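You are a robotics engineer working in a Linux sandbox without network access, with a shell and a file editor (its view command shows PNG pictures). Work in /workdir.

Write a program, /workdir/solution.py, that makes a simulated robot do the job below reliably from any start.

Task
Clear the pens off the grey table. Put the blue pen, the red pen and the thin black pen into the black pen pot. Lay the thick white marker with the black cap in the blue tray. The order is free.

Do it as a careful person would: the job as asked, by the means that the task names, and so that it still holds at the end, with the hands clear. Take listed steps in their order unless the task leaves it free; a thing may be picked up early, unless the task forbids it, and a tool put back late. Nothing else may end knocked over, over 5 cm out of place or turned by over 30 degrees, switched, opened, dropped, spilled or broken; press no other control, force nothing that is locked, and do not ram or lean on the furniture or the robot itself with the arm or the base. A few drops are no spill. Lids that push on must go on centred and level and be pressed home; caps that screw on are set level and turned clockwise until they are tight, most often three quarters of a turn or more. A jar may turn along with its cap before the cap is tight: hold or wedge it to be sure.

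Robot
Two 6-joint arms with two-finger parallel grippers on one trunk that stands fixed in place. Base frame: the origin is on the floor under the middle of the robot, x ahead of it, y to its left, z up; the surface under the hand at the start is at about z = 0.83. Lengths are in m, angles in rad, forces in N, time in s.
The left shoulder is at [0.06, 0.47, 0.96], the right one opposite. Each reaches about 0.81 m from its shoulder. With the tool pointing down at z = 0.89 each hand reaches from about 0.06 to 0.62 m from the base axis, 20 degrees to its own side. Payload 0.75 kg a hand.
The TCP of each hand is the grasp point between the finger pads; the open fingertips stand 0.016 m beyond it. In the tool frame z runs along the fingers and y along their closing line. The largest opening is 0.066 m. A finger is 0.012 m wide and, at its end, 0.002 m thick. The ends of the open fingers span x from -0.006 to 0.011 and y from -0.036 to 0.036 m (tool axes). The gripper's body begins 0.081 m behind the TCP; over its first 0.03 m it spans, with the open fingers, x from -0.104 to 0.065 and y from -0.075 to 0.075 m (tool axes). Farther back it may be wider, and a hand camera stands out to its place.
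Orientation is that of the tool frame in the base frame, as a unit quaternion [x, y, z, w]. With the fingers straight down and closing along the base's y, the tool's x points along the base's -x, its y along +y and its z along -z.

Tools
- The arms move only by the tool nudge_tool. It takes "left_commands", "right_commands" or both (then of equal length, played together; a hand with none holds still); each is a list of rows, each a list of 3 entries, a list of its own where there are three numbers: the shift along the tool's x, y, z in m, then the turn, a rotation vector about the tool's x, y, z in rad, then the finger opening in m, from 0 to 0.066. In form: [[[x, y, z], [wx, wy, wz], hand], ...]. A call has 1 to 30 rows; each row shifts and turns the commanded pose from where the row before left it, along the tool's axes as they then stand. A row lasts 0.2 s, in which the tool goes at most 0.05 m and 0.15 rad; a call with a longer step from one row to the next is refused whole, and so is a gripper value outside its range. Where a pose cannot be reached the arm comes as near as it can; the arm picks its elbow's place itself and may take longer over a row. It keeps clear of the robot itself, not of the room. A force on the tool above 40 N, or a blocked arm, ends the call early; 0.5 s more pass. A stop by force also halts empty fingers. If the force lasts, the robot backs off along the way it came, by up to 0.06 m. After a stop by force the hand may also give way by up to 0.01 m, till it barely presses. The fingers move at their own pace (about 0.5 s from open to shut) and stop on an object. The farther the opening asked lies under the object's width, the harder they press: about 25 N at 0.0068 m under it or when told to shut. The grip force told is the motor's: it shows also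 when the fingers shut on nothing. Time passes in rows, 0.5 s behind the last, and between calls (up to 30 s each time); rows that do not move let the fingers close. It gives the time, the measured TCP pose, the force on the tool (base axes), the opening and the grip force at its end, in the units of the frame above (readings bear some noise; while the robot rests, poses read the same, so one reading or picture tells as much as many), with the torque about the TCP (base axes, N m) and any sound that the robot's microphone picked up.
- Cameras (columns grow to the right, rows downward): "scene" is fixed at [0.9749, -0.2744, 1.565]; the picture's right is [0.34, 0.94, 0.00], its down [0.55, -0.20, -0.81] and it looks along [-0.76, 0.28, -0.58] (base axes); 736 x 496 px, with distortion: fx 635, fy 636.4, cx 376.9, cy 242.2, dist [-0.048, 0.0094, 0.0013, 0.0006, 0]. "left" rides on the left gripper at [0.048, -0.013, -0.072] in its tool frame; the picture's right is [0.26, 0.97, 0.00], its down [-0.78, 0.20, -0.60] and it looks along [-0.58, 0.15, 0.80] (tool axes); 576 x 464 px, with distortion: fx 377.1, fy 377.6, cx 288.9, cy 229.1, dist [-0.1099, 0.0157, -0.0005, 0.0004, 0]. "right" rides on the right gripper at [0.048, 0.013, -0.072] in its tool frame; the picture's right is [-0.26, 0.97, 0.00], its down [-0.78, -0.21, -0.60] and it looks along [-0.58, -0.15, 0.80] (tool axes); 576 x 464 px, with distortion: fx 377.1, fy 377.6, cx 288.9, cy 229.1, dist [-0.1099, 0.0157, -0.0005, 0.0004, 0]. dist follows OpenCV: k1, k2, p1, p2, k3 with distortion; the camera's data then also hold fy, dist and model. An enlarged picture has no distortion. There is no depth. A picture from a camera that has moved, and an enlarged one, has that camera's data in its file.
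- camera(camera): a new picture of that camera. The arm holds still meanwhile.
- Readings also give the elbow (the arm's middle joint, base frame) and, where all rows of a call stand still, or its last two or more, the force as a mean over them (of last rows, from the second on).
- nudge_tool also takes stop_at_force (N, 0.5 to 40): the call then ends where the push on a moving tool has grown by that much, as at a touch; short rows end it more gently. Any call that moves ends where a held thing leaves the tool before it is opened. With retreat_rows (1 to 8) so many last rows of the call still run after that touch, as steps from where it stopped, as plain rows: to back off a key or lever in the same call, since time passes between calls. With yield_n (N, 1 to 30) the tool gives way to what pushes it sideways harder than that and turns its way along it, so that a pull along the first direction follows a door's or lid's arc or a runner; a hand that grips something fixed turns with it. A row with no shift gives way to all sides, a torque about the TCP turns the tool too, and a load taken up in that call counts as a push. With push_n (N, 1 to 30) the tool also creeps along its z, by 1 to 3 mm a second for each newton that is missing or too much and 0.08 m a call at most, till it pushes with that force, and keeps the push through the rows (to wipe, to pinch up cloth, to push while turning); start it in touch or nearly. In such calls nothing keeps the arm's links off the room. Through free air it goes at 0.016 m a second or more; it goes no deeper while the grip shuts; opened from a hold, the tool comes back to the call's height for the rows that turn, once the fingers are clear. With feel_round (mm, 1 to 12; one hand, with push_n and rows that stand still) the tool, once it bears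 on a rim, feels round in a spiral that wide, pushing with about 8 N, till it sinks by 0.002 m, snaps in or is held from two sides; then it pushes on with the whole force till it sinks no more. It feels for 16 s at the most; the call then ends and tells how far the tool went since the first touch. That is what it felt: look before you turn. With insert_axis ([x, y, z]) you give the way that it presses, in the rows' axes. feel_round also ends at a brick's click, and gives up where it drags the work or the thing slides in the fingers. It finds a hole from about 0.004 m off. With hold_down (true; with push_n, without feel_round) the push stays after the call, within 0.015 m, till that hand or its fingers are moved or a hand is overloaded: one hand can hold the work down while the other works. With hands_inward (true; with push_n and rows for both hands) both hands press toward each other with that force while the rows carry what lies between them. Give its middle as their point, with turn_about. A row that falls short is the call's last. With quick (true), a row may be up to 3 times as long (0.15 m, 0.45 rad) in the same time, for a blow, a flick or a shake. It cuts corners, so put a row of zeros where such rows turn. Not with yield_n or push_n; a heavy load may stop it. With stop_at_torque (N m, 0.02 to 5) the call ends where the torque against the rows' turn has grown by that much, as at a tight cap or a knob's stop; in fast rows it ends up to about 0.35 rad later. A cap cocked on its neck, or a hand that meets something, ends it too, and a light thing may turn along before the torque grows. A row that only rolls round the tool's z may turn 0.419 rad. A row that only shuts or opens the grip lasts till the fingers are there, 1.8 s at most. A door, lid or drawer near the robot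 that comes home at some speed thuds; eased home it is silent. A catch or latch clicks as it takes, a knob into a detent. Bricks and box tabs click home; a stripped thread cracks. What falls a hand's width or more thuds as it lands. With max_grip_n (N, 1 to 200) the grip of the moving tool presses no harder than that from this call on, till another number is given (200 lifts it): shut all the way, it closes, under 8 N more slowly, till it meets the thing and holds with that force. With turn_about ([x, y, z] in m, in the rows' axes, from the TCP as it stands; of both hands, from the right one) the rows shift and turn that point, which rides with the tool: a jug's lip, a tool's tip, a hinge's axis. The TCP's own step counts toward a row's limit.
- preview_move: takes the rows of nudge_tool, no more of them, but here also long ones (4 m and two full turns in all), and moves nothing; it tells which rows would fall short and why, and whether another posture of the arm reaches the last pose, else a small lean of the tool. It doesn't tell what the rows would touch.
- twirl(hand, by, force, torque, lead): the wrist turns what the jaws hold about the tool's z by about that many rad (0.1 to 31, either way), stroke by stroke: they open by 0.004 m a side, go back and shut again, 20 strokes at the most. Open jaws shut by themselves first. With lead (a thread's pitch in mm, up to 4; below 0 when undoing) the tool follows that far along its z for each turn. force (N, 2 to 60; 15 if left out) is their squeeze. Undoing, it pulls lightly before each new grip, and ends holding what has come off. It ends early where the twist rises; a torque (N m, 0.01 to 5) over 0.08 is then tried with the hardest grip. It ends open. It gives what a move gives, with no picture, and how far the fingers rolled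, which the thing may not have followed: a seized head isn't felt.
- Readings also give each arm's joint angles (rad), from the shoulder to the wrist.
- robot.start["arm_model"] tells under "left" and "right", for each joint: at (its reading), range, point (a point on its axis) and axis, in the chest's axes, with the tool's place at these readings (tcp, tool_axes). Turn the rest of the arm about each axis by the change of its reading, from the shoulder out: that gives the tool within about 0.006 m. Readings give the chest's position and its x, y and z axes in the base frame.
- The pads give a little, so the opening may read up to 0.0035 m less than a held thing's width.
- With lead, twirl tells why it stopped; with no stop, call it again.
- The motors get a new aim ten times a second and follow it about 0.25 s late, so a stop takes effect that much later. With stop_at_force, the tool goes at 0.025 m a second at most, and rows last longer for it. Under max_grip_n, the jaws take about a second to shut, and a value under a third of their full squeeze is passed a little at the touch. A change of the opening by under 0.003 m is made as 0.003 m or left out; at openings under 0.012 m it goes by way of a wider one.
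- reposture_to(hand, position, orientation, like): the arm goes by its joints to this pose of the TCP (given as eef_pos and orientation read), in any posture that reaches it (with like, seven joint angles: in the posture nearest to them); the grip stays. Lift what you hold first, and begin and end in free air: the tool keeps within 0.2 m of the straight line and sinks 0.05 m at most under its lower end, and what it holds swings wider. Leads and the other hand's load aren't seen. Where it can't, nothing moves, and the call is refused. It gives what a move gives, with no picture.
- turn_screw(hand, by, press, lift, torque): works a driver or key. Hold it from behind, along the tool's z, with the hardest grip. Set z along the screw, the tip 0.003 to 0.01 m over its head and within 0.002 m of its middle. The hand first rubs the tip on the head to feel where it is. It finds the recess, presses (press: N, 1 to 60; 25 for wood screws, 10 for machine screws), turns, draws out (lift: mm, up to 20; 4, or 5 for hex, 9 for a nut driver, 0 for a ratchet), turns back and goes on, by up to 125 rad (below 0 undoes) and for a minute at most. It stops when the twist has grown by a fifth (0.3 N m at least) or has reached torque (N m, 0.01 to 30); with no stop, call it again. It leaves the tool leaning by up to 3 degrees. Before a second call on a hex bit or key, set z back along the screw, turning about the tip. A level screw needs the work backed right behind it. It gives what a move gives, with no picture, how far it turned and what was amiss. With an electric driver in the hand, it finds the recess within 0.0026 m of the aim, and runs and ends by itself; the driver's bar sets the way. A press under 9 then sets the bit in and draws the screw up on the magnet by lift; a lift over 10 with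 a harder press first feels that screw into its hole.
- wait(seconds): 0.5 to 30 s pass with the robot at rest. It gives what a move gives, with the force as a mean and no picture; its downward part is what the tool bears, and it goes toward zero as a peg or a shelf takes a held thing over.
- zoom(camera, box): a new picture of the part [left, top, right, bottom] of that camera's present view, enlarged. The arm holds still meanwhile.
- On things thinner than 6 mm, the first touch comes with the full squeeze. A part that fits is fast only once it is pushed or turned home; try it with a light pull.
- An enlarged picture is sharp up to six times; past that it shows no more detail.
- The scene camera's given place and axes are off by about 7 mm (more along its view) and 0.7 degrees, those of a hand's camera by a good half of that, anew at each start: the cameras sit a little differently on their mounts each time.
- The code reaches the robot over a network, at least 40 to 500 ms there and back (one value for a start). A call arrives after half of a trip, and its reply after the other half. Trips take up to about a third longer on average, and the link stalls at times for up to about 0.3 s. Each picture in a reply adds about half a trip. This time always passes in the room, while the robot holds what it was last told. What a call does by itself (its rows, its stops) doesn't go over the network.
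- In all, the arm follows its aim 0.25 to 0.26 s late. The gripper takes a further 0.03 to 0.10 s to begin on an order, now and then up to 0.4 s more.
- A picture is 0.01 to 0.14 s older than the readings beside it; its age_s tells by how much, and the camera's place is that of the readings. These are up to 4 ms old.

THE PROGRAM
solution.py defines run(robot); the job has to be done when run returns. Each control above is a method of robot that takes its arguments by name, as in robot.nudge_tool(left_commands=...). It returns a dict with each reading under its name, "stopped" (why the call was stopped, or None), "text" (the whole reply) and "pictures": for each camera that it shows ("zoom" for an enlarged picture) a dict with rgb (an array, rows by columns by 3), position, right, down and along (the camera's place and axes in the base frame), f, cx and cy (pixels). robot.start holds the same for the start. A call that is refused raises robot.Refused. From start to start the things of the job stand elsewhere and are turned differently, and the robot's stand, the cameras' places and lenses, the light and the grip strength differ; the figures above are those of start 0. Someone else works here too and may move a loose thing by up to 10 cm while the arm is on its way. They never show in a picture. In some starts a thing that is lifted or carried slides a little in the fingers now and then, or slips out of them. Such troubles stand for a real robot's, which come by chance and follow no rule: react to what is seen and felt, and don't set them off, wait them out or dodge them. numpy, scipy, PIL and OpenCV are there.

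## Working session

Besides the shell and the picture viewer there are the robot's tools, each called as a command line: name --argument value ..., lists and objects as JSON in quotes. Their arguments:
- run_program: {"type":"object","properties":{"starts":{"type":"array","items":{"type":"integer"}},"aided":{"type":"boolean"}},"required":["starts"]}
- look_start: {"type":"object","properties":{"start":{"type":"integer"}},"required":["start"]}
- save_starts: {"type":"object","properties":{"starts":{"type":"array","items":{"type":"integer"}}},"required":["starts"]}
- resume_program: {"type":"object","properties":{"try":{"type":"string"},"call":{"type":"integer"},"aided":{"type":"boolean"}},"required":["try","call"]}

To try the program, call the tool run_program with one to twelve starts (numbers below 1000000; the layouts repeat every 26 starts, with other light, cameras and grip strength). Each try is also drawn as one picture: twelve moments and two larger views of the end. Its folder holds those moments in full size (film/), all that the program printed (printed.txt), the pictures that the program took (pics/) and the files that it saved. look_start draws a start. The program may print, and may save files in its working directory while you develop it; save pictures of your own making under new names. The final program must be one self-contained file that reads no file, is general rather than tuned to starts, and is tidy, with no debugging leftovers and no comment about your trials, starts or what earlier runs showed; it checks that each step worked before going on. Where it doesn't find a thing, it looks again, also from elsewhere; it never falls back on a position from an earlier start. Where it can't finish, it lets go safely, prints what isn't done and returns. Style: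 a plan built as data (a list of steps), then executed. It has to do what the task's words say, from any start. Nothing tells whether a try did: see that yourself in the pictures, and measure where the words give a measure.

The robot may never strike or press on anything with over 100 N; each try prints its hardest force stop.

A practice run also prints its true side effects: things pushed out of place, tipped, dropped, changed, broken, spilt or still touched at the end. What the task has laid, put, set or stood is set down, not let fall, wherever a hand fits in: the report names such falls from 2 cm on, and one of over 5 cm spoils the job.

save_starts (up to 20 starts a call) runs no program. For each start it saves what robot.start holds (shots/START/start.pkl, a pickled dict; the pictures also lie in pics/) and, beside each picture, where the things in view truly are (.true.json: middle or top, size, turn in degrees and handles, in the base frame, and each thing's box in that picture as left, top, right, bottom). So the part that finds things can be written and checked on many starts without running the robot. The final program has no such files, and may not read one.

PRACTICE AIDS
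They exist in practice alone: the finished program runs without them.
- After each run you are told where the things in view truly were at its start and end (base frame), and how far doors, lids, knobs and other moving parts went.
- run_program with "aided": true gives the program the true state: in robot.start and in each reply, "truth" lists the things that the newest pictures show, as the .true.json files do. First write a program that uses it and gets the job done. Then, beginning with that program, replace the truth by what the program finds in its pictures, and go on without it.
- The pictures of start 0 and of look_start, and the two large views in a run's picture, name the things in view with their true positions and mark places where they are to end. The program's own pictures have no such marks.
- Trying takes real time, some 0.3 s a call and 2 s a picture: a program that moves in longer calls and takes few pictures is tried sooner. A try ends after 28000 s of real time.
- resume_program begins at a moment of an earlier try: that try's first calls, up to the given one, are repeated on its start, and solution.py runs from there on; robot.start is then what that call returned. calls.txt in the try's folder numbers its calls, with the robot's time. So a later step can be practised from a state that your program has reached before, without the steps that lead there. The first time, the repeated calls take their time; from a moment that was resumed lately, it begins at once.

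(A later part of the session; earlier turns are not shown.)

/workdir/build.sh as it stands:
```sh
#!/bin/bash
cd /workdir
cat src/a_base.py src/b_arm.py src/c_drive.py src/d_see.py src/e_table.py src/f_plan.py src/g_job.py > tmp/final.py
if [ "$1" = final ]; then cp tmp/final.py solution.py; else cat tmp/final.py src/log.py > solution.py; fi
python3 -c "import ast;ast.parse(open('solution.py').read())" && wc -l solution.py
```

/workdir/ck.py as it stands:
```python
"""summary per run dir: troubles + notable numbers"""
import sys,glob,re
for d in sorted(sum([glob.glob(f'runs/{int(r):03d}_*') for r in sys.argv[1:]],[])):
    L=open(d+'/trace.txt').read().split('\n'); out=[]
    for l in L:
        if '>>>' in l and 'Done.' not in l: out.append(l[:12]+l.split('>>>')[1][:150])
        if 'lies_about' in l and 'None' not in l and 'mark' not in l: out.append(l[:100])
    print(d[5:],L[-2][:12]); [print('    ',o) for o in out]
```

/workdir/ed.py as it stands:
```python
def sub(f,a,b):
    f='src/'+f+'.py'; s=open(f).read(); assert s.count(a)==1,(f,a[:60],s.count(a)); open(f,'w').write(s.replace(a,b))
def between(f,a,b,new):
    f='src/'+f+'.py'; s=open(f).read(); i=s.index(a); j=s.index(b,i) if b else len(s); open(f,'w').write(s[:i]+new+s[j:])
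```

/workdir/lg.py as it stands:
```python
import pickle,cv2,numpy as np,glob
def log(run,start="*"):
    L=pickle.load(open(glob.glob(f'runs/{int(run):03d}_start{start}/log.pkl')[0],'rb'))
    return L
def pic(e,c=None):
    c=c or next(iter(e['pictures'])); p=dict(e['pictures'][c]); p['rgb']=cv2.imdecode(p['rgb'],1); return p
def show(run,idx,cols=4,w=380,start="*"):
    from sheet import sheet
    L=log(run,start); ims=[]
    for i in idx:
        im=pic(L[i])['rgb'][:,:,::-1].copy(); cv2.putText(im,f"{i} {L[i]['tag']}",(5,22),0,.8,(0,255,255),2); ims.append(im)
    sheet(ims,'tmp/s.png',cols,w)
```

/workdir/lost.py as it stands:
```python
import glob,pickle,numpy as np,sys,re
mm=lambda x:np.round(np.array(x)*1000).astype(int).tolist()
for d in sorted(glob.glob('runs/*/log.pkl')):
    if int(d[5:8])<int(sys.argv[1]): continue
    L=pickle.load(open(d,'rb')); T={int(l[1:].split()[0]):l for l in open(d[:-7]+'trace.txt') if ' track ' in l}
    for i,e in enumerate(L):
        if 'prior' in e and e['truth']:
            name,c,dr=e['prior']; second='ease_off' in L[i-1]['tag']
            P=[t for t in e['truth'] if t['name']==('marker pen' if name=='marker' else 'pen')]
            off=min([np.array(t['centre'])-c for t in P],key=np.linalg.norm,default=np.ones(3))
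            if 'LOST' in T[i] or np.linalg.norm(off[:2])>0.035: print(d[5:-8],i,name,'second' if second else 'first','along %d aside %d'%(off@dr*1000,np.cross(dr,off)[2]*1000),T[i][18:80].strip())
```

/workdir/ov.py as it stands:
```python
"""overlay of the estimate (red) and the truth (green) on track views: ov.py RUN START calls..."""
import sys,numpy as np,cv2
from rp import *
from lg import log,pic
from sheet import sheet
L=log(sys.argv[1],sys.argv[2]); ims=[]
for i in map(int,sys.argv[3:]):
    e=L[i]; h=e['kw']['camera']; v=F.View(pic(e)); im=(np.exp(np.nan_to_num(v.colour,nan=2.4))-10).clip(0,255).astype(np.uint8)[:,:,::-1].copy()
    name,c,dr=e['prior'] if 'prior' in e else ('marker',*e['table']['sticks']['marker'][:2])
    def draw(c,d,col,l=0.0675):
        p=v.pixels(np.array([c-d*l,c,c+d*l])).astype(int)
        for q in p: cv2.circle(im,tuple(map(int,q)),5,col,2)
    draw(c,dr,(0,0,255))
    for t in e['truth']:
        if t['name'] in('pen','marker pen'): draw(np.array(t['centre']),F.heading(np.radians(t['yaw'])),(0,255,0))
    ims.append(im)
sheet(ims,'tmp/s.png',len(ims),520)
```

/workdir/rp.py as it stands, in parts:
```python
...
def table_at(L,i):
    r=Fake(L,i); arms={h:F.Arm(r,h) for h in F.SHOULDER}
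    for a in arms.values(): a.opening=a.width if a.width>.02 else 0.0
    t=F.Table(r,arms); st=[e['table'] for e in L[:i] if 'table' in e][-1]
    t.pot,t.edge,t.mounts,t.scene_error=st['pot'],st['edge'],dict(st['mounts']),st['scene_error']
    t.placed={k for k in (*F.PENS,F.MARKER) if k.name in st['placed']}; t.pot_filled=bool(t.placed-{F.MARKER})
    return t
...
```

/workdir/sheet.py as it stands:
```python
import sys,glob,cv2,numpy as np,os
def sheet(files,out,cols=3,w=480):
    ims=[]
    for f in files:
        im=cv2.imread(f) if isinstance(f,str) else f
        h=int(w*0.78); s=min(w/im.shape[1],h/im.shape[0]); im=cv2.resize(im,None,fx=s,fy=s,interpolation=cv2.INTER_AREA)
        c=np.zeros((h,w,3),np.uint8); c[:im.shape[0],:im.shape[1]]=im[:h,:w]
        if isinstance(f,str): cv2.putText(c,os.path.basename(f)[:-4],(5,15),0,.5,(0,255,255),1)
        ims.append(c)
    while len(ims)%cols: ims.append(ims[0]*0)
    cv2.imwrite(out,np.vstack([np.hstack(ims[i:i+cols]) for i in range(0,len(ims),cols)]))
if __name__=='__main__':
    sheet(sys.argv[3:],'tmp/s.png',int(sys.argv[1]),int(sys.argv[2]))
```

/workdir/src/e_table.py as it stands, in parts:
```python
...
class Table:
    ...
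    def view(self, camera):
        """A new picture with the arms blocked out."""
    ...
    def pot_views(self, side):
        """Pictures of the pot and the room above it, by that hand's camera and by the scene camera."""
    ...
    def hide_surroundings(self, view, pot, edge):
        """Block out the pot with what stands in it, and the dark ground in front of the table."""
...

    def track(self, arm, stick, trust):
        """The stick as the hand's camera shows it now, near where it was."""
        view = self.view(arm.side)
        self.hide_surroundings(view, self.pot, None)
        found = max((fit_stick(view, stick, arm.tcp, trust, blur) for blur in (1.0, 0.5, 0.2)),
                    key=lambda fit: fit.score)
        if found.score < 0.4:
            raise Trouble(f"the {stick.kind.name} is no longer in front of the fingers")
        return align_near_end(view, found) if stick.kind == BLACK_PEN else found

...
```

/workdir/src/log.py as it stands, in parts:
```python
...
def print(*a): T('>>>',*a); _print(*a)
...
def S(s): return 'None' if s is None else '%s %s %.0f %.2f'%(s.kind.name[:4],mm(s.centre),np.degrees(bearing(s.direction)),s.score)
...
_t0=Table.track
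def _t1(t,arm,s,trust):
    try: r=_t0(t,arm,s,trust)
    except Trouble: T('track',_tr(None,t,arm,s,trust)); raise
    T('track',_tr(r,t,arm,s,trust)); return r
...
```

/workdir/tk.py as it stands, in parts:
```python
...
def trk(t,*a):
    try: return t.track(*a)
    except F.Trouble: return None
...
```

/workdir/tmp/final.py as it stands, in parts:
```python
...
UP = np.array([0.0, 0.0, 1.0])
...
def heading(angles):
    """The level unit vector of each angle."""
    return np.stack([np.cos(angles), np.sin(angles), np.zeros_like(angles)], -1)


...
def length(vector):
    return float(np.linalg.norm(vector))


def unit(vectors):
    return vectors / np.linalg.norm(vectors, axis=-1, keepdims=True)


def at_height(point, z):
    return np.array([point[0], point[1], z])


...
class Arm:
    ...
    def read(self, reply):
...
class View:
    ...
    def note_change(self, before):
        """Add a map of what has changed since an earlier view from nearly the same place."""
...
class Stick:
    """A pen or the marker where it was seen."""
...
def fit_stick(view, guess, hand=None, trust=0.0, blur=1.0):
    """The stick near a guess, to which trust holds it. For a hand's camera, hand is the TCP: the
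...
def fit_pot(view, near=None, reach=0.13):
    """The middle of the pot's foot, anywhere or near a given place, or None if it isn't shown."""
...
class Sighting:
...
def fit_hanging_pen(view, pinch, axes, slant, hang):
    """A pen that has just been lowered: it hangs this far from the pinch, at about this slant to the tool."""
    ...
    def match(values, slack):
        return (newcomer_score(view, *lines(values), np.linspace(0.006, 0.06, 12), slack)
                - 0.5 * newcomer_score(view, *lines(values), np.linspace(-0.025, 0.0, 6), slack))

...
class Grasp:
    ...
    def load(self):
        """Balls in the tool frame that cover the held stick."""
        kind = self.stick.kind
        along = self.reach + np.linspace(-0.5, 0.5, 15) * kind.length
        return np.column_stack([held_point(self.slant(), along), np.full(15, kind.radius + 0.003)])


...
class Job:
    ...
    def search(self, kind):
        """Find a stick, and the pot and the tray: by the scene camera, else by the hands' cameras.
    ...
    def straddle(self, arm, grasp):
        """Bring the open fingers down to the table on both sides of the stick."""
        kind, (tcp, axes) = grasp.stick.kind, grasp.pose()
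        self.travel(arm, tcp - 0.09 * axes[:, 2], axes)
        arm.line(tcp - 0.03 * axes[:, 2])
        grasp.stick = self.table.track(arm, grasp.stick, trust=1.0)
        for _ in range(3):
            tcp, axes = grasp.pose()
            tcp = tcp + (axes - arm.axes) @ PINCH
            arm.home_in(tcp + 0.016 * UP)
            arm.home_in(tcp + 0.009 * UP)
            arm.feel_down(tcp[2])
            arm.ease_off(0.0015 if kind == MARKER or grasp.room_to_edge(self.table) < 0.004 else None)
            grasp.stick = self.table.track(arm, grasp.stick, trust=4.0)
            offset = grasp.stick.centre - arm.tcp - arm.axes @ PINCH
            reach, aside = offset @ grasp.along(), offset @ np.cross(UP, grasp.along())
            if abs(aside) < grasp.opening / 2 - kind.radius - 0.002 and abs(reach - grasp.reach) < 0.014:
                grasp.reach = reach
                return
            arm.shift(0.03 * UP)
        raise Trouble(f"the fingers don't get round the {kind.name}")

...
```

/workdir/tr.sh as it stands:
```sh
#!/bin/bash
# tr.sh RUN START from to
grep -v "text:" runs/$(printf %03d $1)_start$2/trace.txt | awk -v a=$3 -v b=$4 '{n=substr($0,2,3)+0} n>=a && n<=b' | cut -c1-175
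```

```bash
cd /workdir && python3 ck.py 23 | grep -v "held thing" | cut -c1-130 | grep -A12 -E "start14[348]" | head -32; python3 lost.py 23; grep -v "text:" runs/023_start144/trace.txt | grep -vE "feel_down|set_fingers|choose_grasp|track" | cut -c1-200
```

```text
023_start143 [238 352.2] 
     [136 210.9]  Beginning again with the blue pen: the pot is not where it was.
023_start144 [343 606.7] 
     [ 87 156.3]  Beginning again with the red pen: the pen doesn't go into the pot.
     [ 97 176.0]  Beginning again with the red pen: the pot is not where it was.
     [171 302.7]  Beginning again with the blue pen: the pen doesn't go into the pot.
     [212 372.8] lies_about blue [351, 103, 830] 175 0.46 True
     [215 380.5]  Could not put the blue pen into the pen pot: the pen lies beside the pot.
     [278 494.4]  Could not put the blue pen into the pen pot: the blue pen is not where it was seen.
023_start145 [217 314.2] 
023_start146 [228 338.4] 
     [  9  28.1]  Could not lay the marker in the blue tray: the marker is no longer in front of the fingers.
023_start147 [259 360.8] 
     [ 11  31.4]  Could not lay the marker in the blue tray: the marker is no longer in front of the fingers.
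     [165 245.0]  Beginning again with the red pen: the pen has swung round between the fingers.
023_start148 [270 368.9] 
     [  9  28.4]  Could not lay the marker in the blue tray: the marker is no longer in front of the fingers.
     [222 306.6]  Could not lay the marker in the blue tray: the marker is no longer in front of the fingers.
023_start149 [235 359.6] 
023_start150 [223 347.3] 
023_start151 [238 328.2] 
     [  9  24.7]  Could not lay the marker in the blue tray: the marker is no longer in front of the fingers.
023_start152 [261 406.8] 
023_start153 [266 453.5] 
023_start146 9 marker first along 72 aside -26 LOST
023_start147 11 marker first along -47 aside -26 LOST
023_start148 9 marker first along 57 aside 4 LOST
023_start148 222 marker second along -16 aside -3 LOST
023_start151 9 marker first along -7 aside 78 LOST
[  3   9.8] survey scene | mark [313, -20, 839] -90 0.77 | red  [452, -103, 835] 142 0.83 | blue [486, 334, 835] -91 0.74 | pot [301, 127, 832] tray [368, -397] edge 254
[  4   9.8] survey scene | mark [313, -21, 839] -89 0.77 | red  [453, -103, 835] 142 0.82 | blue [486, 334, 835] -91 0.74 | pot [301, 127, 832] tray [368, -397] edge 255
[  6  26.2] survey right | mark [305, -77, 840] -87 0.77 | blue [477, 293, 825] -90 0.71 | blac [375, 225, 821] -93 0.57 | pot [289, 64, 834] tray [368, -397] edge 255
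[  6  26.2] calibrate [0, 0, 0]
[  8  31.2] survey right | mark [304, -74, 841] -86 0.82 | red  [450, -148, 831] 142 0.50 | blue [475, 302, 826] -90 0.69 | blac [369, 217, 833] -90 0.72 | pot [288, 67, 835] tray [368, -397] edge 255
[ 43  75.8] let_go at [371, -400, 855] [1.2, 1.6, 0.6] pot [288, 67, 835]
[ 49  87.7] survey scene | mark [378, -356, 839] -50 0.79 | red  [452, -103, 835] 141 0.83 | blue [486, 334, 835] -91 0.73 | pot [301, 128, 831] tray [368, -397] edge 254
[ 51  87.7] survey scene | mark [378, -356, 839] -50 0.78 | red  [453, -103, 835] 141 0.82 | blue [486, 333, 835] -91 0.74 | pot [301, 127, 832] tray [368, -397] edge 254
[ 53 103.5] survey left | red  [444, -155, 830] 138 0.89 | blac [432, -137, 834] 139 0.45 | pot [301, 127, 832] tray [368, -397] edge 254
[ 53 103.5] calibrate [0, 0, 0]
[ 55 108.1] survey left | red  [447, -154, 832] 138 0.87 | pot [301, 127, 832] tray [368, -397] edge 254
[ 82 148.1] watch_pot [-7, -60] [-1, -35]
[ 82 148.1] fit_hanging_pen tip [308, 165, 1004] swing -0 match 0.99
[ 82 148.1] fit_hanging_pen tip [310, 150, 995] swing 1 match 0.86
[ 82 148.1] locate_tip 2 sightings, expected [306, 129, 979] off [3, 15, 19]
[ 87 156.3] >>> Beginning again with the red pen: the pen doesn't go into the pot.
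[ 97 176.0] >>> Beginning again with the red pen: the pot is not where it was.
[107 196.8] watch_pot [-7, -22] [0, 3]
[107 196.8] fit_hanging_pen tip [296, 100, 988] swing -7 match 1.01
[107 196.8] fit_hanging_pen tip [300, 99, 990] swing -3 match 1.00
[107 196.8] locate_tip 2 sightings, expected [308, 76, 978] off [-9, 7, 12]
[129 221.3] let_go at [302, 73, 940] [-0.1, 6.4, 0.1] pot [300, 87, 830]
[135 233.9] watch_pot [-8, -23] [0, 7]
[135 233.9] leaning_pen_score 1.00
[135 233.9] leaning_pen_score 0.89
[136 233.9] lies_about None False
[139 245.9] survey scene | mark [378, -356, 839] -49 0.79 | blue [487, 333, 835] -91 0.74 | pot [301, 122, 833] tray [368, -397] edge 255
[141 254.4] survey left | blue [462, 250, 837] -93 0.79 | pot [301, 122, 833] tray [368, -397] edge 255
[141 254.4] calibrate [0, 0, 0]
[143 259.2] survey left | blue [465, 249, 835] -93 0.85 | pot [301, 122, 833] tray [368, -397] edge 255
[167 295.9] watch_pot [-7, -57] [-2, -31]
[167 295.9] fit_hanging_pen tip [310, 166, 994] swing 1 match 1.01
[167 295.9] fit_hanging_pen tip [312, 160, 989] swing 1 match 0.82
[167 295.9] locate_tip 2 sightings, expected [306, 126, 976] off [4, 14, 19]
[171 302.7] >>> Beginning again with the blue pen: the pen doesn't go into the pot.
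[181 322.0] watch_pot [-8, -56] [-2, -31]
[181 322.0] fit_hanging_pen tip [298, 171, 999] swing -2 match 0.99
[181 322.0] fit_hanging_pen tip [297, 156, 993] swing -5 match 0.82
[181 322.0] locate_tip 2 sightings, expected [300, 130, 978] off [-3, 15, 18]
[202 345.4] let_go at [294, 110, 946] [-1.3, 8.1, 0.7] pot [301, 122, 833]
[208 358.3] watch_pot [-8, -57] [-2, -26]
[208 358.3] leaning_pen_score 1.00
[208 358.3] leaning_pen_score 0.22
[212 372.8] lies_about blue [351, 103, 830] 175 0.46 True
[215 380.5] leaning_pen_score 0.12
[215 380.5] landed_in_pot False
[215 380.5] >>> Could not put the blue pen into the pen pot: the pen lies beside the pot.
[217 380.5] survey scene | mark [378, -356, 839] -49 0.79 | blue [364, 165, 835] 173 0.49 | pot [301, 126, 832] tray [368, -397] edge 254
[219 390.0] survey left | mark [346, -446, 831] -49 0.60 | blue [338, 78, 824] 173 0.45 | blac [366, 201, 831] 87 0.92 | pot [301, 126, 832] tray [368, -397] edge 254
[221 395.1] survey left | blue [343, 87, 829] 172 0.74 | blac [371, 208, 835] 87 0.99 | pot [285, 55, 830] tray [368, -397] edge 254
[242 428.8] watch_pot [6, 6] [14, 39]
[242 428.8] fit_hanging_pen tip [268, 66, 983] swing -14 match 0.60
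[242 428.8] fit_hanging_pen tip [280, 57, 971] swing -2 match 1.02
[242 428.8] locate_tip 2 sightings, expected [290, 59, 976] off [-9, -3, -5]
[265 454.3] let_go at [291, 54, 949] [-0.5, 5.6, -1.7] pot [285, 55, 830]
[271 466.7] watch_pot [7, 2] [14, 33]
[271 466.7] leaning_pen_score 0.83
[271 466.7] leaning_pen_score 0.77
[272 466.7] lies_about None False
[274 478.8] survey scene | mark [378, -356, 839] -50 0.79 | blue [364, 164, 835] 175 0.49 | pot [301, 124, 832] tray [368, -397] edge 254
[274 478.8] lies_about mark [378, -356, 839] -50 0.79 False
[276 478.8] survey scene | mark [378, -356, 839] -50 0.79 | blue [364, 165, 835] 175 0.50 | pot [301, 123, 833] tray [368, -397] edge 253
[278 494.4] survey left |  | pot [301, 123, 833] tray [368, -397] edge 234
[278 494.4] >>> Could not put the blue pen into the pen pot: the blue pen is not where it was seen.
[281 504.2] survey scene | mark [378, -356, 839] -49 0.79 | pot [301, 125, 832] tray [368, -397] edge 254
[281 504.2] lies_about mark [378, -356, 839] -49 0.79 False
[283 504.2] survey scene | mark [378, -357, 839] -50 0.79 | pot [301, 125, 832] tray [369, -398] edge 255
[285 517.2] survey left | mark [353, -435, 827] -50 0.64 | blue [344, 91, 826] 172 0.75 | pot [286, 54, 823] tray [369, -398] edge 238
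[287 523.3] survey left | blue [345, 99, 837] 172 0.75 | pot [289, 63, 834] tray [369, -398] edge 240
[312 559.3] watch_pot [5, 2] [10, 24]
[312 559.3] fit_hanging_pen tip [287, 72, 980] swing -2 match 1.03
[312 559.3] fit_hanging_pen tip [288, 69, 984] swing -4 match 1.01
[312 559.3] locate_tip 2 sightings, expected [295, 66, 976] off [-7, 2, 2]
[334 583.9] let_go at [292, 60, 951] [0.8, 3.3, -0.2] pot [289, 63, 834]
[340 596.4] watch_pot [5, 3] [10, 29]
[340 596.4] leaning_pen_score 1.00
[340 596.4] leaning_pen_score 0.76
[341 596.4] lies_about None False
[343 606.7] survey scene | mark [378, -356, 839] -50 0.79 | pot [302, 119, 835] tray [368, -397] edge 253
[343 606.7] lies_about mark [378, -356, 839] -50 0.79 False
[343 606.7] >>> Done.
[343 606.7] end
```

```bash
cd /workdir && cat > pe.py <<'E'
"""errors of the pot's estimate: at insertion; by near hand views; raw scene"""
import glob,pickle,numpy as np,re,sys
mm=lambda x:np.round(np.array(x)*1000).astype(int).tolist()
A=[];H=[];S=[];TR=[]
for d in sorted(glob.glob('runs/*/log.pkl')):
    if int(d[5:8])<int(sys.argv[1]): continue
    L=pickle.load(open(d,'rb')); tab=None; true=None; first=True
    for i,e in enumerate(L):
        P=[t for t in e['truth'] or [] if t['name']=='pen pot']; T=[t for t in e['truth'] or [] if t['name']=='blue tray']
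        if P: true=np.array(P[0]['centre'])
        if 'table' in e:
            new=e['table']['pot']
            if new is not None and true is not None and e['tag'].endswith('survey'):
                c=e['kw']['camera']
                if c=='scene' and first:
                    first=False; eye=np.array(e['pictures']['scene']['position']); r=true-eye; u=r*[1,1,0]/np.linalg.norm(r[:2])
                    S.append(((new-true)@u*1000,np.cross(u,new-true)[2]*1000,np.degrees(np.arctan2(eye[2]-.83,np.linalg.norm(r[:2]))),np.linalg.norm(r),d[5:-8]))
                elif c!='scene' and tab and tab['pot'] is not None and np.linalg.norm(new-tab['pot'])>0 and abs(new[2]-tab['pot'][2])>0: H.append((np.linalg.norm((new-true)[:2])*1000,np.linalg.norm((true-e['state'][c+'_eef_pos'])[:2])*1000))
            tab=e['table']
        if e['tag'].endswith('watch_pot') and e['name']=='camera' and L[i-1]['tag'].endswith('stand_in_pot') and tab['pot'] is not None: A.append((np.linalg.norm((tab['pot']-true)[:2])*1000,d[5:-8]))
a=np.array([x[0] for x in A]); print('at insertion',len(a),np.round(np.percentile(a,[50,75,90,95,99,100])),sorted({x[1] for x in A if x[0]>25}))
H=np.array(H)
for lo,hi in((0,150),(150,200),(200,300)):
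    h=H[(H[:,1]>lo)&(H[:,1]<=hi),0]; print('hand',lo,hi,len(h),np.round(np.percentile(h,[50,75,90,95,100])))
s=np.array([x[:4] for x in S]); print('scene along sd %.0f aside sd %.0f'%(s[:,0].std(),s[:,1].std()))
for x in sorted(S,key=lambda x:-np.hypot(x[0],x[1]))[:10]: print('  %.0f %.0f elev %.0f dist %.2f %s'%x)
E
python3 pe.py 18; grep -v "text:" runs/023_start143/trace.txt | grep -E "survey|watch|calib|>>>|locate" | cut -c1-150 | sed -n 1,40p | tail -22; python3 ov.py 23 148 207 209 222 2>&1 | tail -1; ./tr.sh 23 148 200 240 | cut -c1-140
```

```text
at insertion 245 [10. 20. 78. 85. 96. 96.] ['019_start104', '021_start125', '022_start132', '023_start143', '023_start144', '023_start147']
hand 0 150 11 [12. 15. 15. 15. 15.]
hand 150 200 44 [15. 20. 27. 27. 32.]
hand 200 300 41 [10. 13. 23. 27. 39.]
scene along sd 14 aside sd 8
  65 -5 elev 33 dist 1.22 023_start144
  -48 -9 elev 43 dist 1.55 023_start147
  36 2 elev 46 dist 1.42 023_start143
  21 -23 elev 61 dist 1.48 023_start152
  24 8 elev 45 dist 1.12 022_start138
  24 -8 elev 45 dist 0.99 022_start134
  21 12 elev 47 dist 0.92 020_start1022
  21 11 elev 47 dist 0.94 021_start118
  22 5 elev 40 dist 1.06 023_start146
  15 16 elev 37 dist 1.47 020_start117
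[ 45  60.8] survey scene | mark [288, -415, 839] 173 0.91 | red  [372, -199, 835] -61 0.73 | pot [264, 15, 829] tray [288, -408] edge 198
[ 47  75.5] survey right | red  [367, -193, 830] -60 0.90 | blac [288, 166, 835] -80 0.72 | pot [264, 15, 829] tray [288, -408] edge 198
[ 47  75.5] calibrate [-25, 35, 0]
[ 70 106.0] watch_pot [-23, -40] [-2, 1]
[ 70 106.0] locate_tip 2 sightings, expected [271, 14, 966] off [8, 3, -7]
[102 142.3] watch_pot [-24, -38] [-1, -1]
[106 151.6] survey scene | mark [288, -414, 839] 173 0.92 | pot [265, 14, 829] tray [288, -408] edge 198
[108 160.3] survey left | blac [280, 169, 828] -85 0.61 | pot [239, -27, 829] tray [288, -408] edge 167
[110 165.5] survey left | blue [323, 327, 836] -148 0.83 | blac [278, 182, 839] -87 0.97 | pot [239, -27, 829] tray [288, -408] edge 167
[112 175.5] survey left | blue [319, 345, 823] -145 0.85 | pot [239, -27, 829] tray [288, -408] edge 167
[136 210.9] >>> Beginning again with the blue pen: the pot is not where it was.
[146 225.6] watch_pot [0, 8] [-5, 6]
[146 225.6] locate_tip 1 sightings, expected [268, 18, 976] off [14, -1, 0]
[175 259.7] watch_pot [-1, 9] [-6, 7]
[179 267.4] survey scene | mark [288, -415, 839] 173 0.92 | pot [263, 16, 830] tray [288, -408] edge 198
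[181 277.2] survey left | blac [278, 186, 837] 92 1.04 | pot [263, 16, 830] tray [288, -408] edge 173
[183 282.1] survey left | blac [288, 191, 845] -81 0.93 | pot [263, 16, 830] tray [288, -408] edge 173
[206 311.9] watch_pot [5, 1] [-1, 0]
[206 311.9] locate_tip 1 sightings, expected [269, 11, 975] off [4, 3, 3]
[235 345.3] watch_pot [6, 1] [0, 0]
[238 352.2] survey scene | mark [288, -415, 839] 173 0.92 | pot [266, 10, 827] tray [288, -408] edge 198
[238 352.2] >>> Done.
KeyError: 'camera'
[200 278.9] survey scene | mark [392, -25, 839] 94 0.49 | pot [449, 40, 827] tray [504, -309] edge 364
[201 278.9] survey scene | mark [396, -25, 839] 84 0.48 | pot [449, 40, 828] tray [504, -309] edge 365
[201 278.9] choose_grasp right az 84 tilt 35 roll 0 reach 15 open 48
[203 288.4] survey right | mark [385, -15, 831] 88 0.78 | pot [439, 57, 822] tray [504, -309] edge 352
[203 288.4] calibrate [1, 17, 0]
[203 288.4] choose_grasp right az 88 tilt 35 roll 0 reach 15 open 48
[206 292.9] track mark [380, -9, 826] 89 0.72 moved [-5, 6, -5] reach 41 aside 3 below 33
[211 297.9] feel_down dz 6.1 lag 10.1 F [-3.1, -4.9, 8.9]
[222 306.6] track LOST
[222 306.6] >>> Could not lay the marker in the blue tray: the marker is no longer in front of the fingers.
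[225 313.5] survey scene | mark [379, -16, 839] 97 0.48 | pot [440, 50, 828] tray [494, -300] edge 355
[226 313.5] survey scene | mark [381, -16, 839] 94 0.49 | pot [439, 50, 828] tray [494, -300] edge 355
[226 313.5] choose_grasp right az 94 tilt 25 roll -10 reach 0 open 48
[228 323.1] survey right | mark [385, -13, 828] 88 0.75 | pot [439, 50, 828] tray [494, -300] edge 357
[228 323.1] calibrate [5, 20, 0]
[228 323.1] choose_grasp right az 88 tilt 25 roll -10 reach 15 open 48
[231 327.3] track mark [382, -6, 828] 88 0.77 moved [-4, 7, 0] reach 40 aside -3 below 30
[235 331.5] feel_down dz 9.5 lag 11.9 F [-2.1, -4.1, 10.8]
```

```bash
cd /workdir && cat hs.py; python3 ov.py 23 148 206 222
```

```text
"""hover sightings from the logs, re-fitted and compared with the truth"""
from rp import *
def build():
    D=[]
    for d in sorted(glob.glob('runs/01[3-9]_*')+glob.glob('runs/02*')):
        L=pickle.load(open(d+'/log.pkl','rb')); seen=set()
        for l in open(d+'/trace.txt').read().split('\n'):
            m=re.search(r'choose_grasp (\w+) .* tilt (\d+)',l)
            if m: h,tilt=m[1],int(m[2])
            m=re.search(r'track (\w+) .* reach (-?\d+)',l)
            if m: kind,reach=m[1],int(m[2])
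            m=re.match(r'\[ *(\d+).*fit_hanging_pen',l)
            if m and m[1] not in seen:
                seen.add(m[1]); i=int(m[1]); a=i-1 if L[i]['name']=='zoom' else i
                b=max(j for j in range(a) if L[j]['name']=='camera')
                s=L[i]['state']; p=np.array(s[h+'_eef_pos']); A=F.Rotation.from_quat(s[h+'_orientation']).as_matrix()
                T=[t for x in L[a:i+1] for t in (x['truth'] or []) if t['name']=='pen' and t['centre'][2]>.97]
                P=[t for x in L[a:i+1] for t in (x['truth'] or []) if t['name']=='pen pot']
                if not T: continue
                t=T[0]; y,e=np.radians([t['yaw'],t['tilt']]); c=np.array(t['centre'])
                ds=[np.array([sx*np.cos(y)*np.cos(e),sx*np.sin(y)*np.cos(e),-abs(np.sin(e))]) for sx in(1,-1)]
                dd=max(ds,key=lambda q:q@(c-p-A@F.PINCH)); tb=dict(table=[e['table'] for e in L[:i] if 'table' in e][-1])
                D.append(dict(id='%s/%d'%(d[5:].replace('_start','s'),i),B=[L[0],tb]+L[b:b+2],A=[L[0],tb]+L[a:a+2],hand=h,obs=L[a]['kw']['camera'],tilt=np.radians(tilt),reach=reach/1e3,kind=kind,tcp=p,axes=A,tip=c+dd*.071,down=dd,pot=F.at_height(P[0]['centre'],.83)))
    for x in D: x['B'][0]=x['A'][0]={'pictures':{'scene':x['A'][0]['pictures']['scene']}}
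    pickle.dump(D,open('tmp/hs.pkl','wb'))
def views(x):
    b=table_at(x['B'],2); t=table_at(x['A'],2); out=[]
    for k,(v,e) in enumerate(zip(t.pot_views(x['obs']),b.pot_views(x['obs']))):
        p=F.fit_pot(v,t.pot)
        if p is not None: v.note_change(e); v.origin=v.origin+t.pot-p; out.append((k,v))
    return t,out
if __name__=='__main__':
    if 'build' in sys.argv: build()
    R=[]
    for x in pickle.load(open('tmp/hs.pkl','rb')):
        t,V=views(x); q=x['axes'].T@x['down']; true=np.arctan2(q[2],-q[0])-x['tilt']; row=[]
        for k,v in V:
            s=F.fit_hanging_pen(v,x['tcp']+x['axes']@F.PINCH,x['axes'],x['tilt'],x['reach']+.071)
            e=s.tip-t.pot-(x['tip']-x['pot']); ray=F.unit(s.tip-s.eye); e-=ray*(e@ray)
            row.append((k,s.match,np.degrees(s.swing),F.length(e)*1000))
        R.append((x['id'],x['kind'],np.degrees(true),row))
        if abs(true)>.2 or len(row)<2 or any(m<.85 or abs(sw-np.degrees(true))>12 or e>15 for k,m,sw,e in row): print(x['id'],x['kind'],'true %.0f'%np.degrees(true),*['| %s m %.2f sw %.0f e %.0f'%('HS'[r[0]],*r[1:]) for r in row])
    print(len(R)); pickle.dump(R,open('tmp/hs_out.pkl','wb'))
```

View /workdir/tmp/s.png

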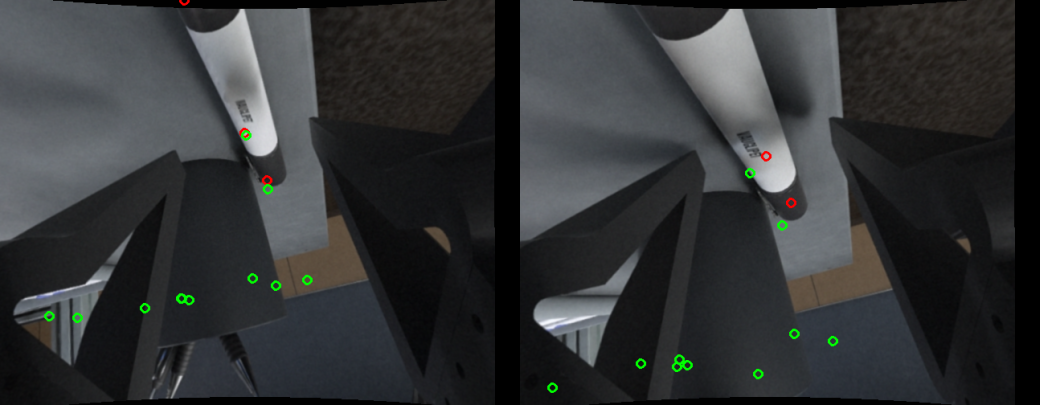

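```bash
cd /workdir && cat > tmp/q.py <<'E'
import sys; sys.path.insert(0,'.')
from rp import *
from lg import log
for r,s,i in((23,148,222),(19,107,66),(22,138,201),(23,146,9),(23,148,9),(23,147,11),(21,123,174),(20,116,53)):
    L=log(r,s); t=table_at([L[0],dict(table=L[i]['table']),L[i]],2); arm=t.arms[L[i]['kw']['camera']]; n,c,d=L[i]['prior']
    st=F.Stick({k.name:k for k in(*F.PENS,F.MARKER)}[n],c,d); v=t.view(arm.side); out=[]
    for mask in(0,1):
        if mask: t.hide_surroundings(v,t.pot,None)
        out.append(max(F.fit_stick(v,st,arm.tcp,4.0 if i>12 else 1.0,b).score for b in(1,.5,.2)))
    print(s,i,n,'unmasked %.2f masked %.2f'%tuple(out))
E
python3 tmp/q.py
```

```text
148 222 marker unmasked 0.28 masked 0.26
107 66 red pen unmasked 0.01 masked 0.01
138 201 black pen unmasked 0.05 masked 0.05
146 9 marker unmasked 0.02 masked 0.02
148 9 marker unmasked 0.30 masked 0.30
147 11 marker unmasked 0.13 masked 0.13
123 174 red pen unmasked 0.01 masked 0.01
116 53 blue pen unmasked -0.00 masked 0.04
```

```bash
cd /workdir && python3 - <<'E'
from ed import *
sub('e_table','def track(self, arm, stick, trust):','def track(self, arm, stick, trust, least_match):')
sub('e_table','if found.score < 0.4:','if found.score < least_match:')
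sub('g_job','trust=1.0)','trust=1.0, least_match=0.4)')
sub('g_job','trust=4.0)','trust=4.0, least_match=0.2)')
sub('log','def _t1(t,arm,s,trust):','def _t1(t,arm,s,trust,least_match):')
sub('log','_t0(t,arm,s,trust)','_t0(t,arm,s,trust,least_match)')
s=open('tk.py').read().replace("t.track(*a)","t.track(*a,0.4)"); open('tk.py','w').write(s)
E
./build.sh; cat > h5.py <<'E'
"""light dataset of sightings for locate_tip"""
from rp import *
from multiprocessing import Pool
def one(d):
    L=pickle.load(open(d+'/log.pkl','rb')); seen=set(); out=[]
    if 'start104' in d and '019' in d: return out
    for l in open(d+'/trace.txt').read().split('\n'):
        m=re.search(r'choose_grasp (\w+) .* tilt (\d+)',l)
        if m: h,tilt=m[1],int(m[2])
        m=re.search(r'track (\w+) .* reach (-?\d+)',l)
        if m: kind,reach=m[1],int(m[2])/1e3
        m=re.match(r'\[ *(\d+).*locate_tip .* expected (\[.*?\])',l)
        if m:
            i=int(m[1]); a=i-1 if L[i]['name']=='zoom' else i; b=max(j for j in range(a) if L[j]['name']=='camera')
            s=L[i]['state']; p=np.array(s[h+'_eef_pos']); A=F.Rotation.from_quat(s[h+'_orientation']).as_matrix(); exp=np.array(eval(m[2]))/1e3
            T=[t for x in L[a:i+1] for t in (x['truth'] or []) if t['name']=='pen' and t['centre'][2]>.97]
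            P=[t for x in L[a:i+1] for t in (x['truth'] or []) if t['name']=='pen pot']
            if not T or not P: continue
            t=T[0]; y,e=np.radians([t['yaw'],t['tilt']]); c=np.array(t['centre'])
            ds=[np.array([sx*np.cos(y)*np.cos(e),sx*np.sin(y)*np.cos(e),-abs(np.sin(e))]) for sx in(1,-1)]
            dd=max(ds,key=lambda q:q@(c-p-A@F.PINCH)); tb=dict(table=[e['table'] for e in L[:i] if 'table' in e][-1])
            B=table_at([L[0],tb]+L[b:b+2],2); tt=table_at([L[0],tb]+L[a:a+2],2); obs=L[a]['kw']['camera']; S=[]; miss=[]
            q=A.T@(exp-p)-F.PINCH
            for k,(v,e) in enumerate(zip(tt.pot_views(obs),B.pot_views(obs))):
                pl=F.fit_pot(v,tt.pot)
                if pl is None: continue
                v.note_change(e); v.origin=v.origin+tt.pot-pl; miss.append((k,pl-tt.pot))
                g=F.fit_hanging_pen(v,p+A@F.PINCH,A,np.arctan2(q[2],-q[0]),F.length(q))
                if g.match>.55 and abs(g.swing)<.5: S.append((g.eye,g.tip,g.match))
            out.append(dict(id='%s/%d'%(d[5:].replace('_start','s'),i),exp=exp,S=S,miss=miss,pot=tt.pot,true=c+dd*.071-F.at_height(P[0]['centre'],.83)+F.at_height(tt.pot,.83),poterr=tt.pot-F.at_height(P[0]['centre'],.83)))
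    return out
if __name__=='__main__':
    cv2.setNumThreads(1)
    with Pool(2) as p: R=sum(p.map(one,[d for d in sorted(glob.glob('runs/01[89]_*')+glob.glob('runs/02*'))],1),[])
    pickle.dump(R,open('tmp/h5.pkl','wb')); print(len(R))
E
time python3 h5.py
```

```text
1633 solution.py
190
real	1m49.936s
user	3m27.502s
sys	0m4.805s
```

```bash
cd /workdir && cat > h6.py <<'E'
from rp import *
R=pickle.load(open('tmp/h5.pkl','rb')); UP=F.UP
def loc(exp,S,sxy,sz,ss=0.004,su=0.008,short=0.004):
    rows,misses=[np.diag(1/np.array([sxy,sxy,sz]))],[np.zeros(3)]
    for eye,tip,m in S:
        ray=F.unit(tip-eye); side=F.unit(np.cross(ray,UP)); up=np.cross(side,ray)
        rows.append(np.array([side/ss,up/su])*np.clip((m-.55)/.3,0,1)); misses.append(rows[-1]@(tip-short*up-exp))
    return exp+np.linalg.lstsq(np.vstack(rows),np.concatenate(misses),rcond=None)[0]
e=np.array([x['true']-x['exp'] for x in R])*1000
print('prior xy',np.round(np.percentile(np.hypot(e[:,0],e[:,1]),[50,90,97,100])),'z mean %.1f sd %.1f'%(e[:,2].mean(),e[:,2].std()),np.round(np.percentile(e[:,2],[0,2,50,98,100])), 'one view',sum(len(x['S'])==1 for x in R))
rng=np.random.default_rng(0)
for sxy,sz in((.012,.012),(.016,.008),(.02,.008),(.025,.008),(.03,.008),(.02,.012),(.03,.012),(.05,.008)):
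    out=[]
    for pert,dz in((0,0),(.04,0),(0,.02)):
        E=[]
        for x in R:
            for k in range(4 if pert else 2):
                d=F.heading(rng.random()*7)*pert+UP*dz*(-1)**k
                E.append(loc(x['exp']+d,x['S'],sxy,sz)-x['true'])
        E=np.array(E)*1000; out.append(str(np.round(np.percentile(np.hypot(E[:,0],E[:,1]),[50,90,98,100])))+' z%.0f'%np.abs(E[:,2]).max())
    print(sxy,sz,*out)
for x in R:
    a,b=[loc(x['exp'],x['S'],*p)-x['true'] for p in((.012,.012),(.02,.008))]
    if max(F.length(a[:2]),F.length(b[:2]))>.017: print(x['id'],len(x['S']),'prior',mm(x['exp']-x['true']),'old',mm(a),'new',mm(b),'pot',mm(x['poterr'][:2]),[round(float(s[2]),2) for s in x['S']])
E
python3 h6.py
```

```text
prior xy [12. 28. 42. 61.] z mean -1.2 sd 7.8 [-25. -20.  -1.  15.  21.] one view 6
0.012 0.012 [ 4. 15. 43. 44.] z28 [ 7. 21. 36. 73.] z33 [ 5. 15. 36. 49.] z33
0.016 0.008 [ 4. 16. 29. 43.] z23 [ 6. 16. 32. 60.] z25 [ 5. 16. 36. 49.] z35
0.02 0.008 [ 4. 16. 27. 42.] z23 [ 5. 16. 33. 58.] z24 [ 5. 16. 34. 49.] z36
0.025 0.008 [ 4. 16. 27. 40.] z23 [ 5. 16. 29. 59.] z23 [ 5. 17. 33. 50.] z37
0.03 0.008 [ 4. 14. 27. 39.] z23 [ 4. 15. 27. 51.] z23 [ 5. 17. 34. 51.] z37
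0.02 0.012 [ 4. 17. 29. 42.] z28 [ 5. 17. 31. 69.] z28 [ 5. 16. 34. 49.] z33
0.03 0.012 [ 4. 16. 26. 39.] z28 [ 4. 16. 28. 57.] z28 [ 5. 16. 34. 51.] z33
0.05 0.008 [ 4. 14. 27. 36.] z23 [ 4. 14. 28. 45.] z23 [ 5. 20. 35. 53.] z38
019s112/81 2 prior [-30, -29, 13] old [-15, -26, 19] new [-14, -21, 15] pot [4, 10] [0.98, 0.56]
019s112/205 2 prior [3, -24, 24] old [6, -25, 16] new [7, -29, 20] pot [-3, 9] [1.03, 0.6]
020s114/223 2 prior [-9, 27, -7] old [-13, 19, -6] new [-14, 17, -6] pot [-1, -2] [1.02, 0.89]
021s122/80 2 prior [-12, 5, 17] old [-7, 14, 8] new [-8, 20, 13] pot [-1, 8] [0.77, 0.61]
021s122/140 2 prior [-12, -6, 2] old [-21, -7, 20] new [-22, -7, 15] pot [0, -3] [1.05, 0.91]
021s122/200 2 prior [-36, -12, -5] old [-33, 4, -11] new [-33, 5, -10] pot [5, 3] [1.0, 1.05]
021s125/158 2 prior [22, 24, -1] old [13, 13, 3] new [12, 12, 2] pot [-21, -16] [1.02, 1.03]
021s129/122 2 prior [18, 15, 23] old [20, 0, 16] new [22, -1, 19] pot [-9, -10] [0.63, 1.01]
022s135/134 2 prior [7, -18, 17] old [-1, -18, 14] new [-1, -19, 15] pot [-3, 20] [0.98, 1.0]
022s138/85 2 prior [-36, -18, 11] old [-20, -21, 17] new [-20, -20, 15] pot [9, 2] [0.97, 1.02]
022s138/234 2 prior [-39, -16, 3] old [-26, -7, -1] new [-25, -5, -1] pot [9, -2] [1.0, 1.11]
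023s143/146 1 prior [8, 46, -2] old [0, 44, -4] new [-3, 42, -3] pot [-24, -32] [0.69]
023s144/82 2 prior [-8, -58, -3] old [-5, -43, 16] new [-4, -22, 5] pot [8, 65] [0.98, 0.9]
023s144/107 2 prior [6, -61, -8] old [-2, -42, 16] new [-2, -19, 2] pot [8, 68] [1.0, 0.97]
023s144/167 2 prior [-7, -57, 1] old [-3, -43, 20] new [-2, -24, 9] pot [8, 63] [1.01, 0.84]
023s144/181 2 prior [-5, -57, -1] old [-7, -42, 18] new [-7, -22, 7] pot [9, 62] [0.99, 0.81]
023s148/100 2 prior [-23, -6, -1] old [-17, -4, 4] new [-17, -3, 3] pot [8, -2] [1.03, 1.05]
023s153/87 2 prior [-29, -1, -6] old [-14, -14, 1] new [-14, -15, 0] pot [5, 4] [0.96, 1.03]
023s153/236 2 prior [-16, 2, 2] old [2, -15, 7] new [2, -18, 7] pot [-5, -3] [0.99, 1.06]
```

```bash
cd /workdir && cat > ca.py <<'E'
"""replay of the calibration from the traces"""
import glob,pickle,numpy as np,re,sys,os
def build():
    D=[]
    for d in sorted(glob.glob('runs/01[5-9]_*')+glob.glob('runs/02[0-3]*')):
        if 'start104' in d and '019' in d: continue
        L=pickle.load(open(d+'/log.pkl','rb')); ev=[]; prev=None
        def truth(i):
            for e in L[i::-1]:
                P=[t for t in e['truth'] or [] if t['name']=='pen pot']
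                if P: return np.array(P[0]['centre'][:2])
        for l in open(d+'/trace.txt'):
            m=re.match(r'\[ *(\d+) .*?\] (survey|track|set_fingers 0|calibrate) (.*)',l)
            if not m: continue
            i=int(m[1]); e=L[i]
            if m[2]=='calibrate': prev=None; continue
            if m[2]=='set_fingers 0':
                if 'pot_pen' in e['tag']: ev.append(('use',truth(i),[x['table'] for x in L[:i] if 'table' in x][-1]['pot'][:2]))
                continue
            if 'table' not in e: continue
            tb=e['table']; cam=e['kw']['camera']; S={k:(np.array(eval(c))/1e3,float(y)) for k,c,y,s in re.findall(r'(mark|red|blue|blac) +(\[.*?\]) (-?\d+) ([\d.]+)',m[3]) if float(s)>.55 or m[2]=='track'}
            old=[x['table'] for x in L[:i] if 'table' in x]; old=old[-1] if old else None
            if m[2]=='survey':
                if tb['pot'] is not None and (cam=='scene' or old['pot'] is None or tb['pot'][2]!=old['pot'][2]): S['pot']=(tb['pot'],0)
                if tb['tray'] and (cam=='scene' or not old['tray'] or tb['tray'][1]!=old['tray'][1]): S['tray']=(tb['tray'][0],0)
            if cam=='scene': ev.append(('scene',{k:(v[0]-tb['scene_error'],v[1]) for k,v in S.items()}))
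            else: ev.append((m[2],S,np.array(e['pictures'][cam]['position'])))
        D.append((d[5:],ev))
    pickle.dump(D,open('tmp/ca.pkl','wb'))
if not os.path.exists('tmp/ca.pkl'): build()
D=pickle.load(open('tmp/ca.pkl','rb'))
def agreed(O,c):
    O=np.array(O); o,p=O[:,:2],O[:,2]
    w=lambda g:1/(p**2+np.sum((o-g)**2,1)/c)
    g=max(o,key=lambda g:np.log(w(g)).sum())
    for _ in range(8): g=np.average(o,0,w(g))
    return g
def ev(a=.003,b=.04,prior=.025,c=4,tracks=True,far=0.0,show=False):
    E=[];old=[]
    for name,evs in D:
        afar={}; O={}; err=np.zeros(2)
        for x in evs:
            if x[0]=='scene': afar=x[1]
            elif x[0]=='use':
                if 'pot' in afar:
                    E.append(np.linalg.norm(afar['pot'][0][:2]+err-x[1])*1000); old.append(np.linalg.norm(x[2]-x[1])*1000)
                    if show and max(E[-1],old[-1])>24: print(name,round(E[-1]),round(old[-1]),{k:np.round(np.array(v)*1000).astype(int).tolist() for k,v in O.items()})
            elif x[0]=='survey' or tracks:
                for k in x[1].keys()&afar.keys():
                    play=a+b*np.linalg.norm(x[1][k][0]-x[2])+(far*np.linalg.norm(afar[k][0]-afar['pot'][0]) if 'pot' in afar else 0)
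                    n=[*(x[1][k][0]-afar[k][0])[:2],play]; O[k]=min(n,O.get(k,n),key=lambda o:o[2])
                err=agreed([*O.values(),[0,0,prior]],c)
    return np.round(np.percentile(E,[50,75,90,97,100]),1),np.round(np.percentile(old,[50,75,90,97,100]),1),len(E)
print(ev(show=True))
for kw in(dict(tracks=False),dict(prior=.015),dict(prior=.01),dict(c=9),dict(c=2),dict(a=0,b=.05),dict(a=.006,b=.03),dict(far=.02),dict(far=.02,prior=.015),dict(a=.002,b=.06,prior=.015)): print(kw,ev(**kw)[0])
E
python3 ca.py
```

```text
018_start27 7 27 {'blac': [-6, 18, 8], 'mark': [15, 0, 7], 'red': [13, 7, 8]}
021_start125 7 26 {'blac': [11, 66, 8], 'mark': [2, -1, 7], 'blue': [30, 17, 29], 'red': [1, -5, 8]}
022_start132 10 29 {'mark': [6, 14, 7], 'red': [4, 34, 8], 'blac': [6, 5, 9], 'blue': [-26, 29, 9]}
023_start143 9 39 {'mark': [-25, 34, 7], 'pot': [-33, 31, 16], 'red': [-33, 37, 8]}
023_start144 12 66 {'mark': [-8, -54, 7], 'blue': [-9, -41, 24], 'pot': [-12, -64, 15], 'red': [-7, -52, 8]}
023_start144 8 64 {'mark': [-8, -54, 7], 'blue': [-20, -86, 8], 'pot': [-12, -64, 15], 'red': [-7, -52, 8]}
023_start147 5 49 {'mark': [39, 36, 12], 'red': [37, 44, 12], 'blue': [35, 27, 8]}
(array([ 5.9,  8.6, 11.8, 15.6, 17.2]), array([ 9. , 13.7, 19.6, 25.7, 65.5]), 205)
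{'tracks': False} [ 6.3  9.4 12.1 16.7 19.2]
{'prior': 0.015} [ 5.6  8.5 11.2 14.6 16.7]
{'prior': 0.01} [ 5.2  8.3 10.4 12.9 15.9]
{'c': 9} [ 5.8  8.7 12.  16.7 24.8]
{'c': 2} [ 5.7  8.7 11.6 14.2 17.1]
{'a': 0, 'b': 0.05} [ 6.   8.7 12.2 16.2 36.3]
{'a': 0.006, 'b': 0.03} [ 5.5  8.7 11.3 15.7 17.2]
{'far': 0.02} [ 5.5  8.6 10.7 15.6 19.6]
{'far': 0.02, 'prior': 0.015} [ 5.5  8.2 10.4 13.5 16.1]
{'a': 0.002, 'b': 0.06, 'prior': 0.015} [ 5.4  8.5 11.1 14.6 16.3]
```

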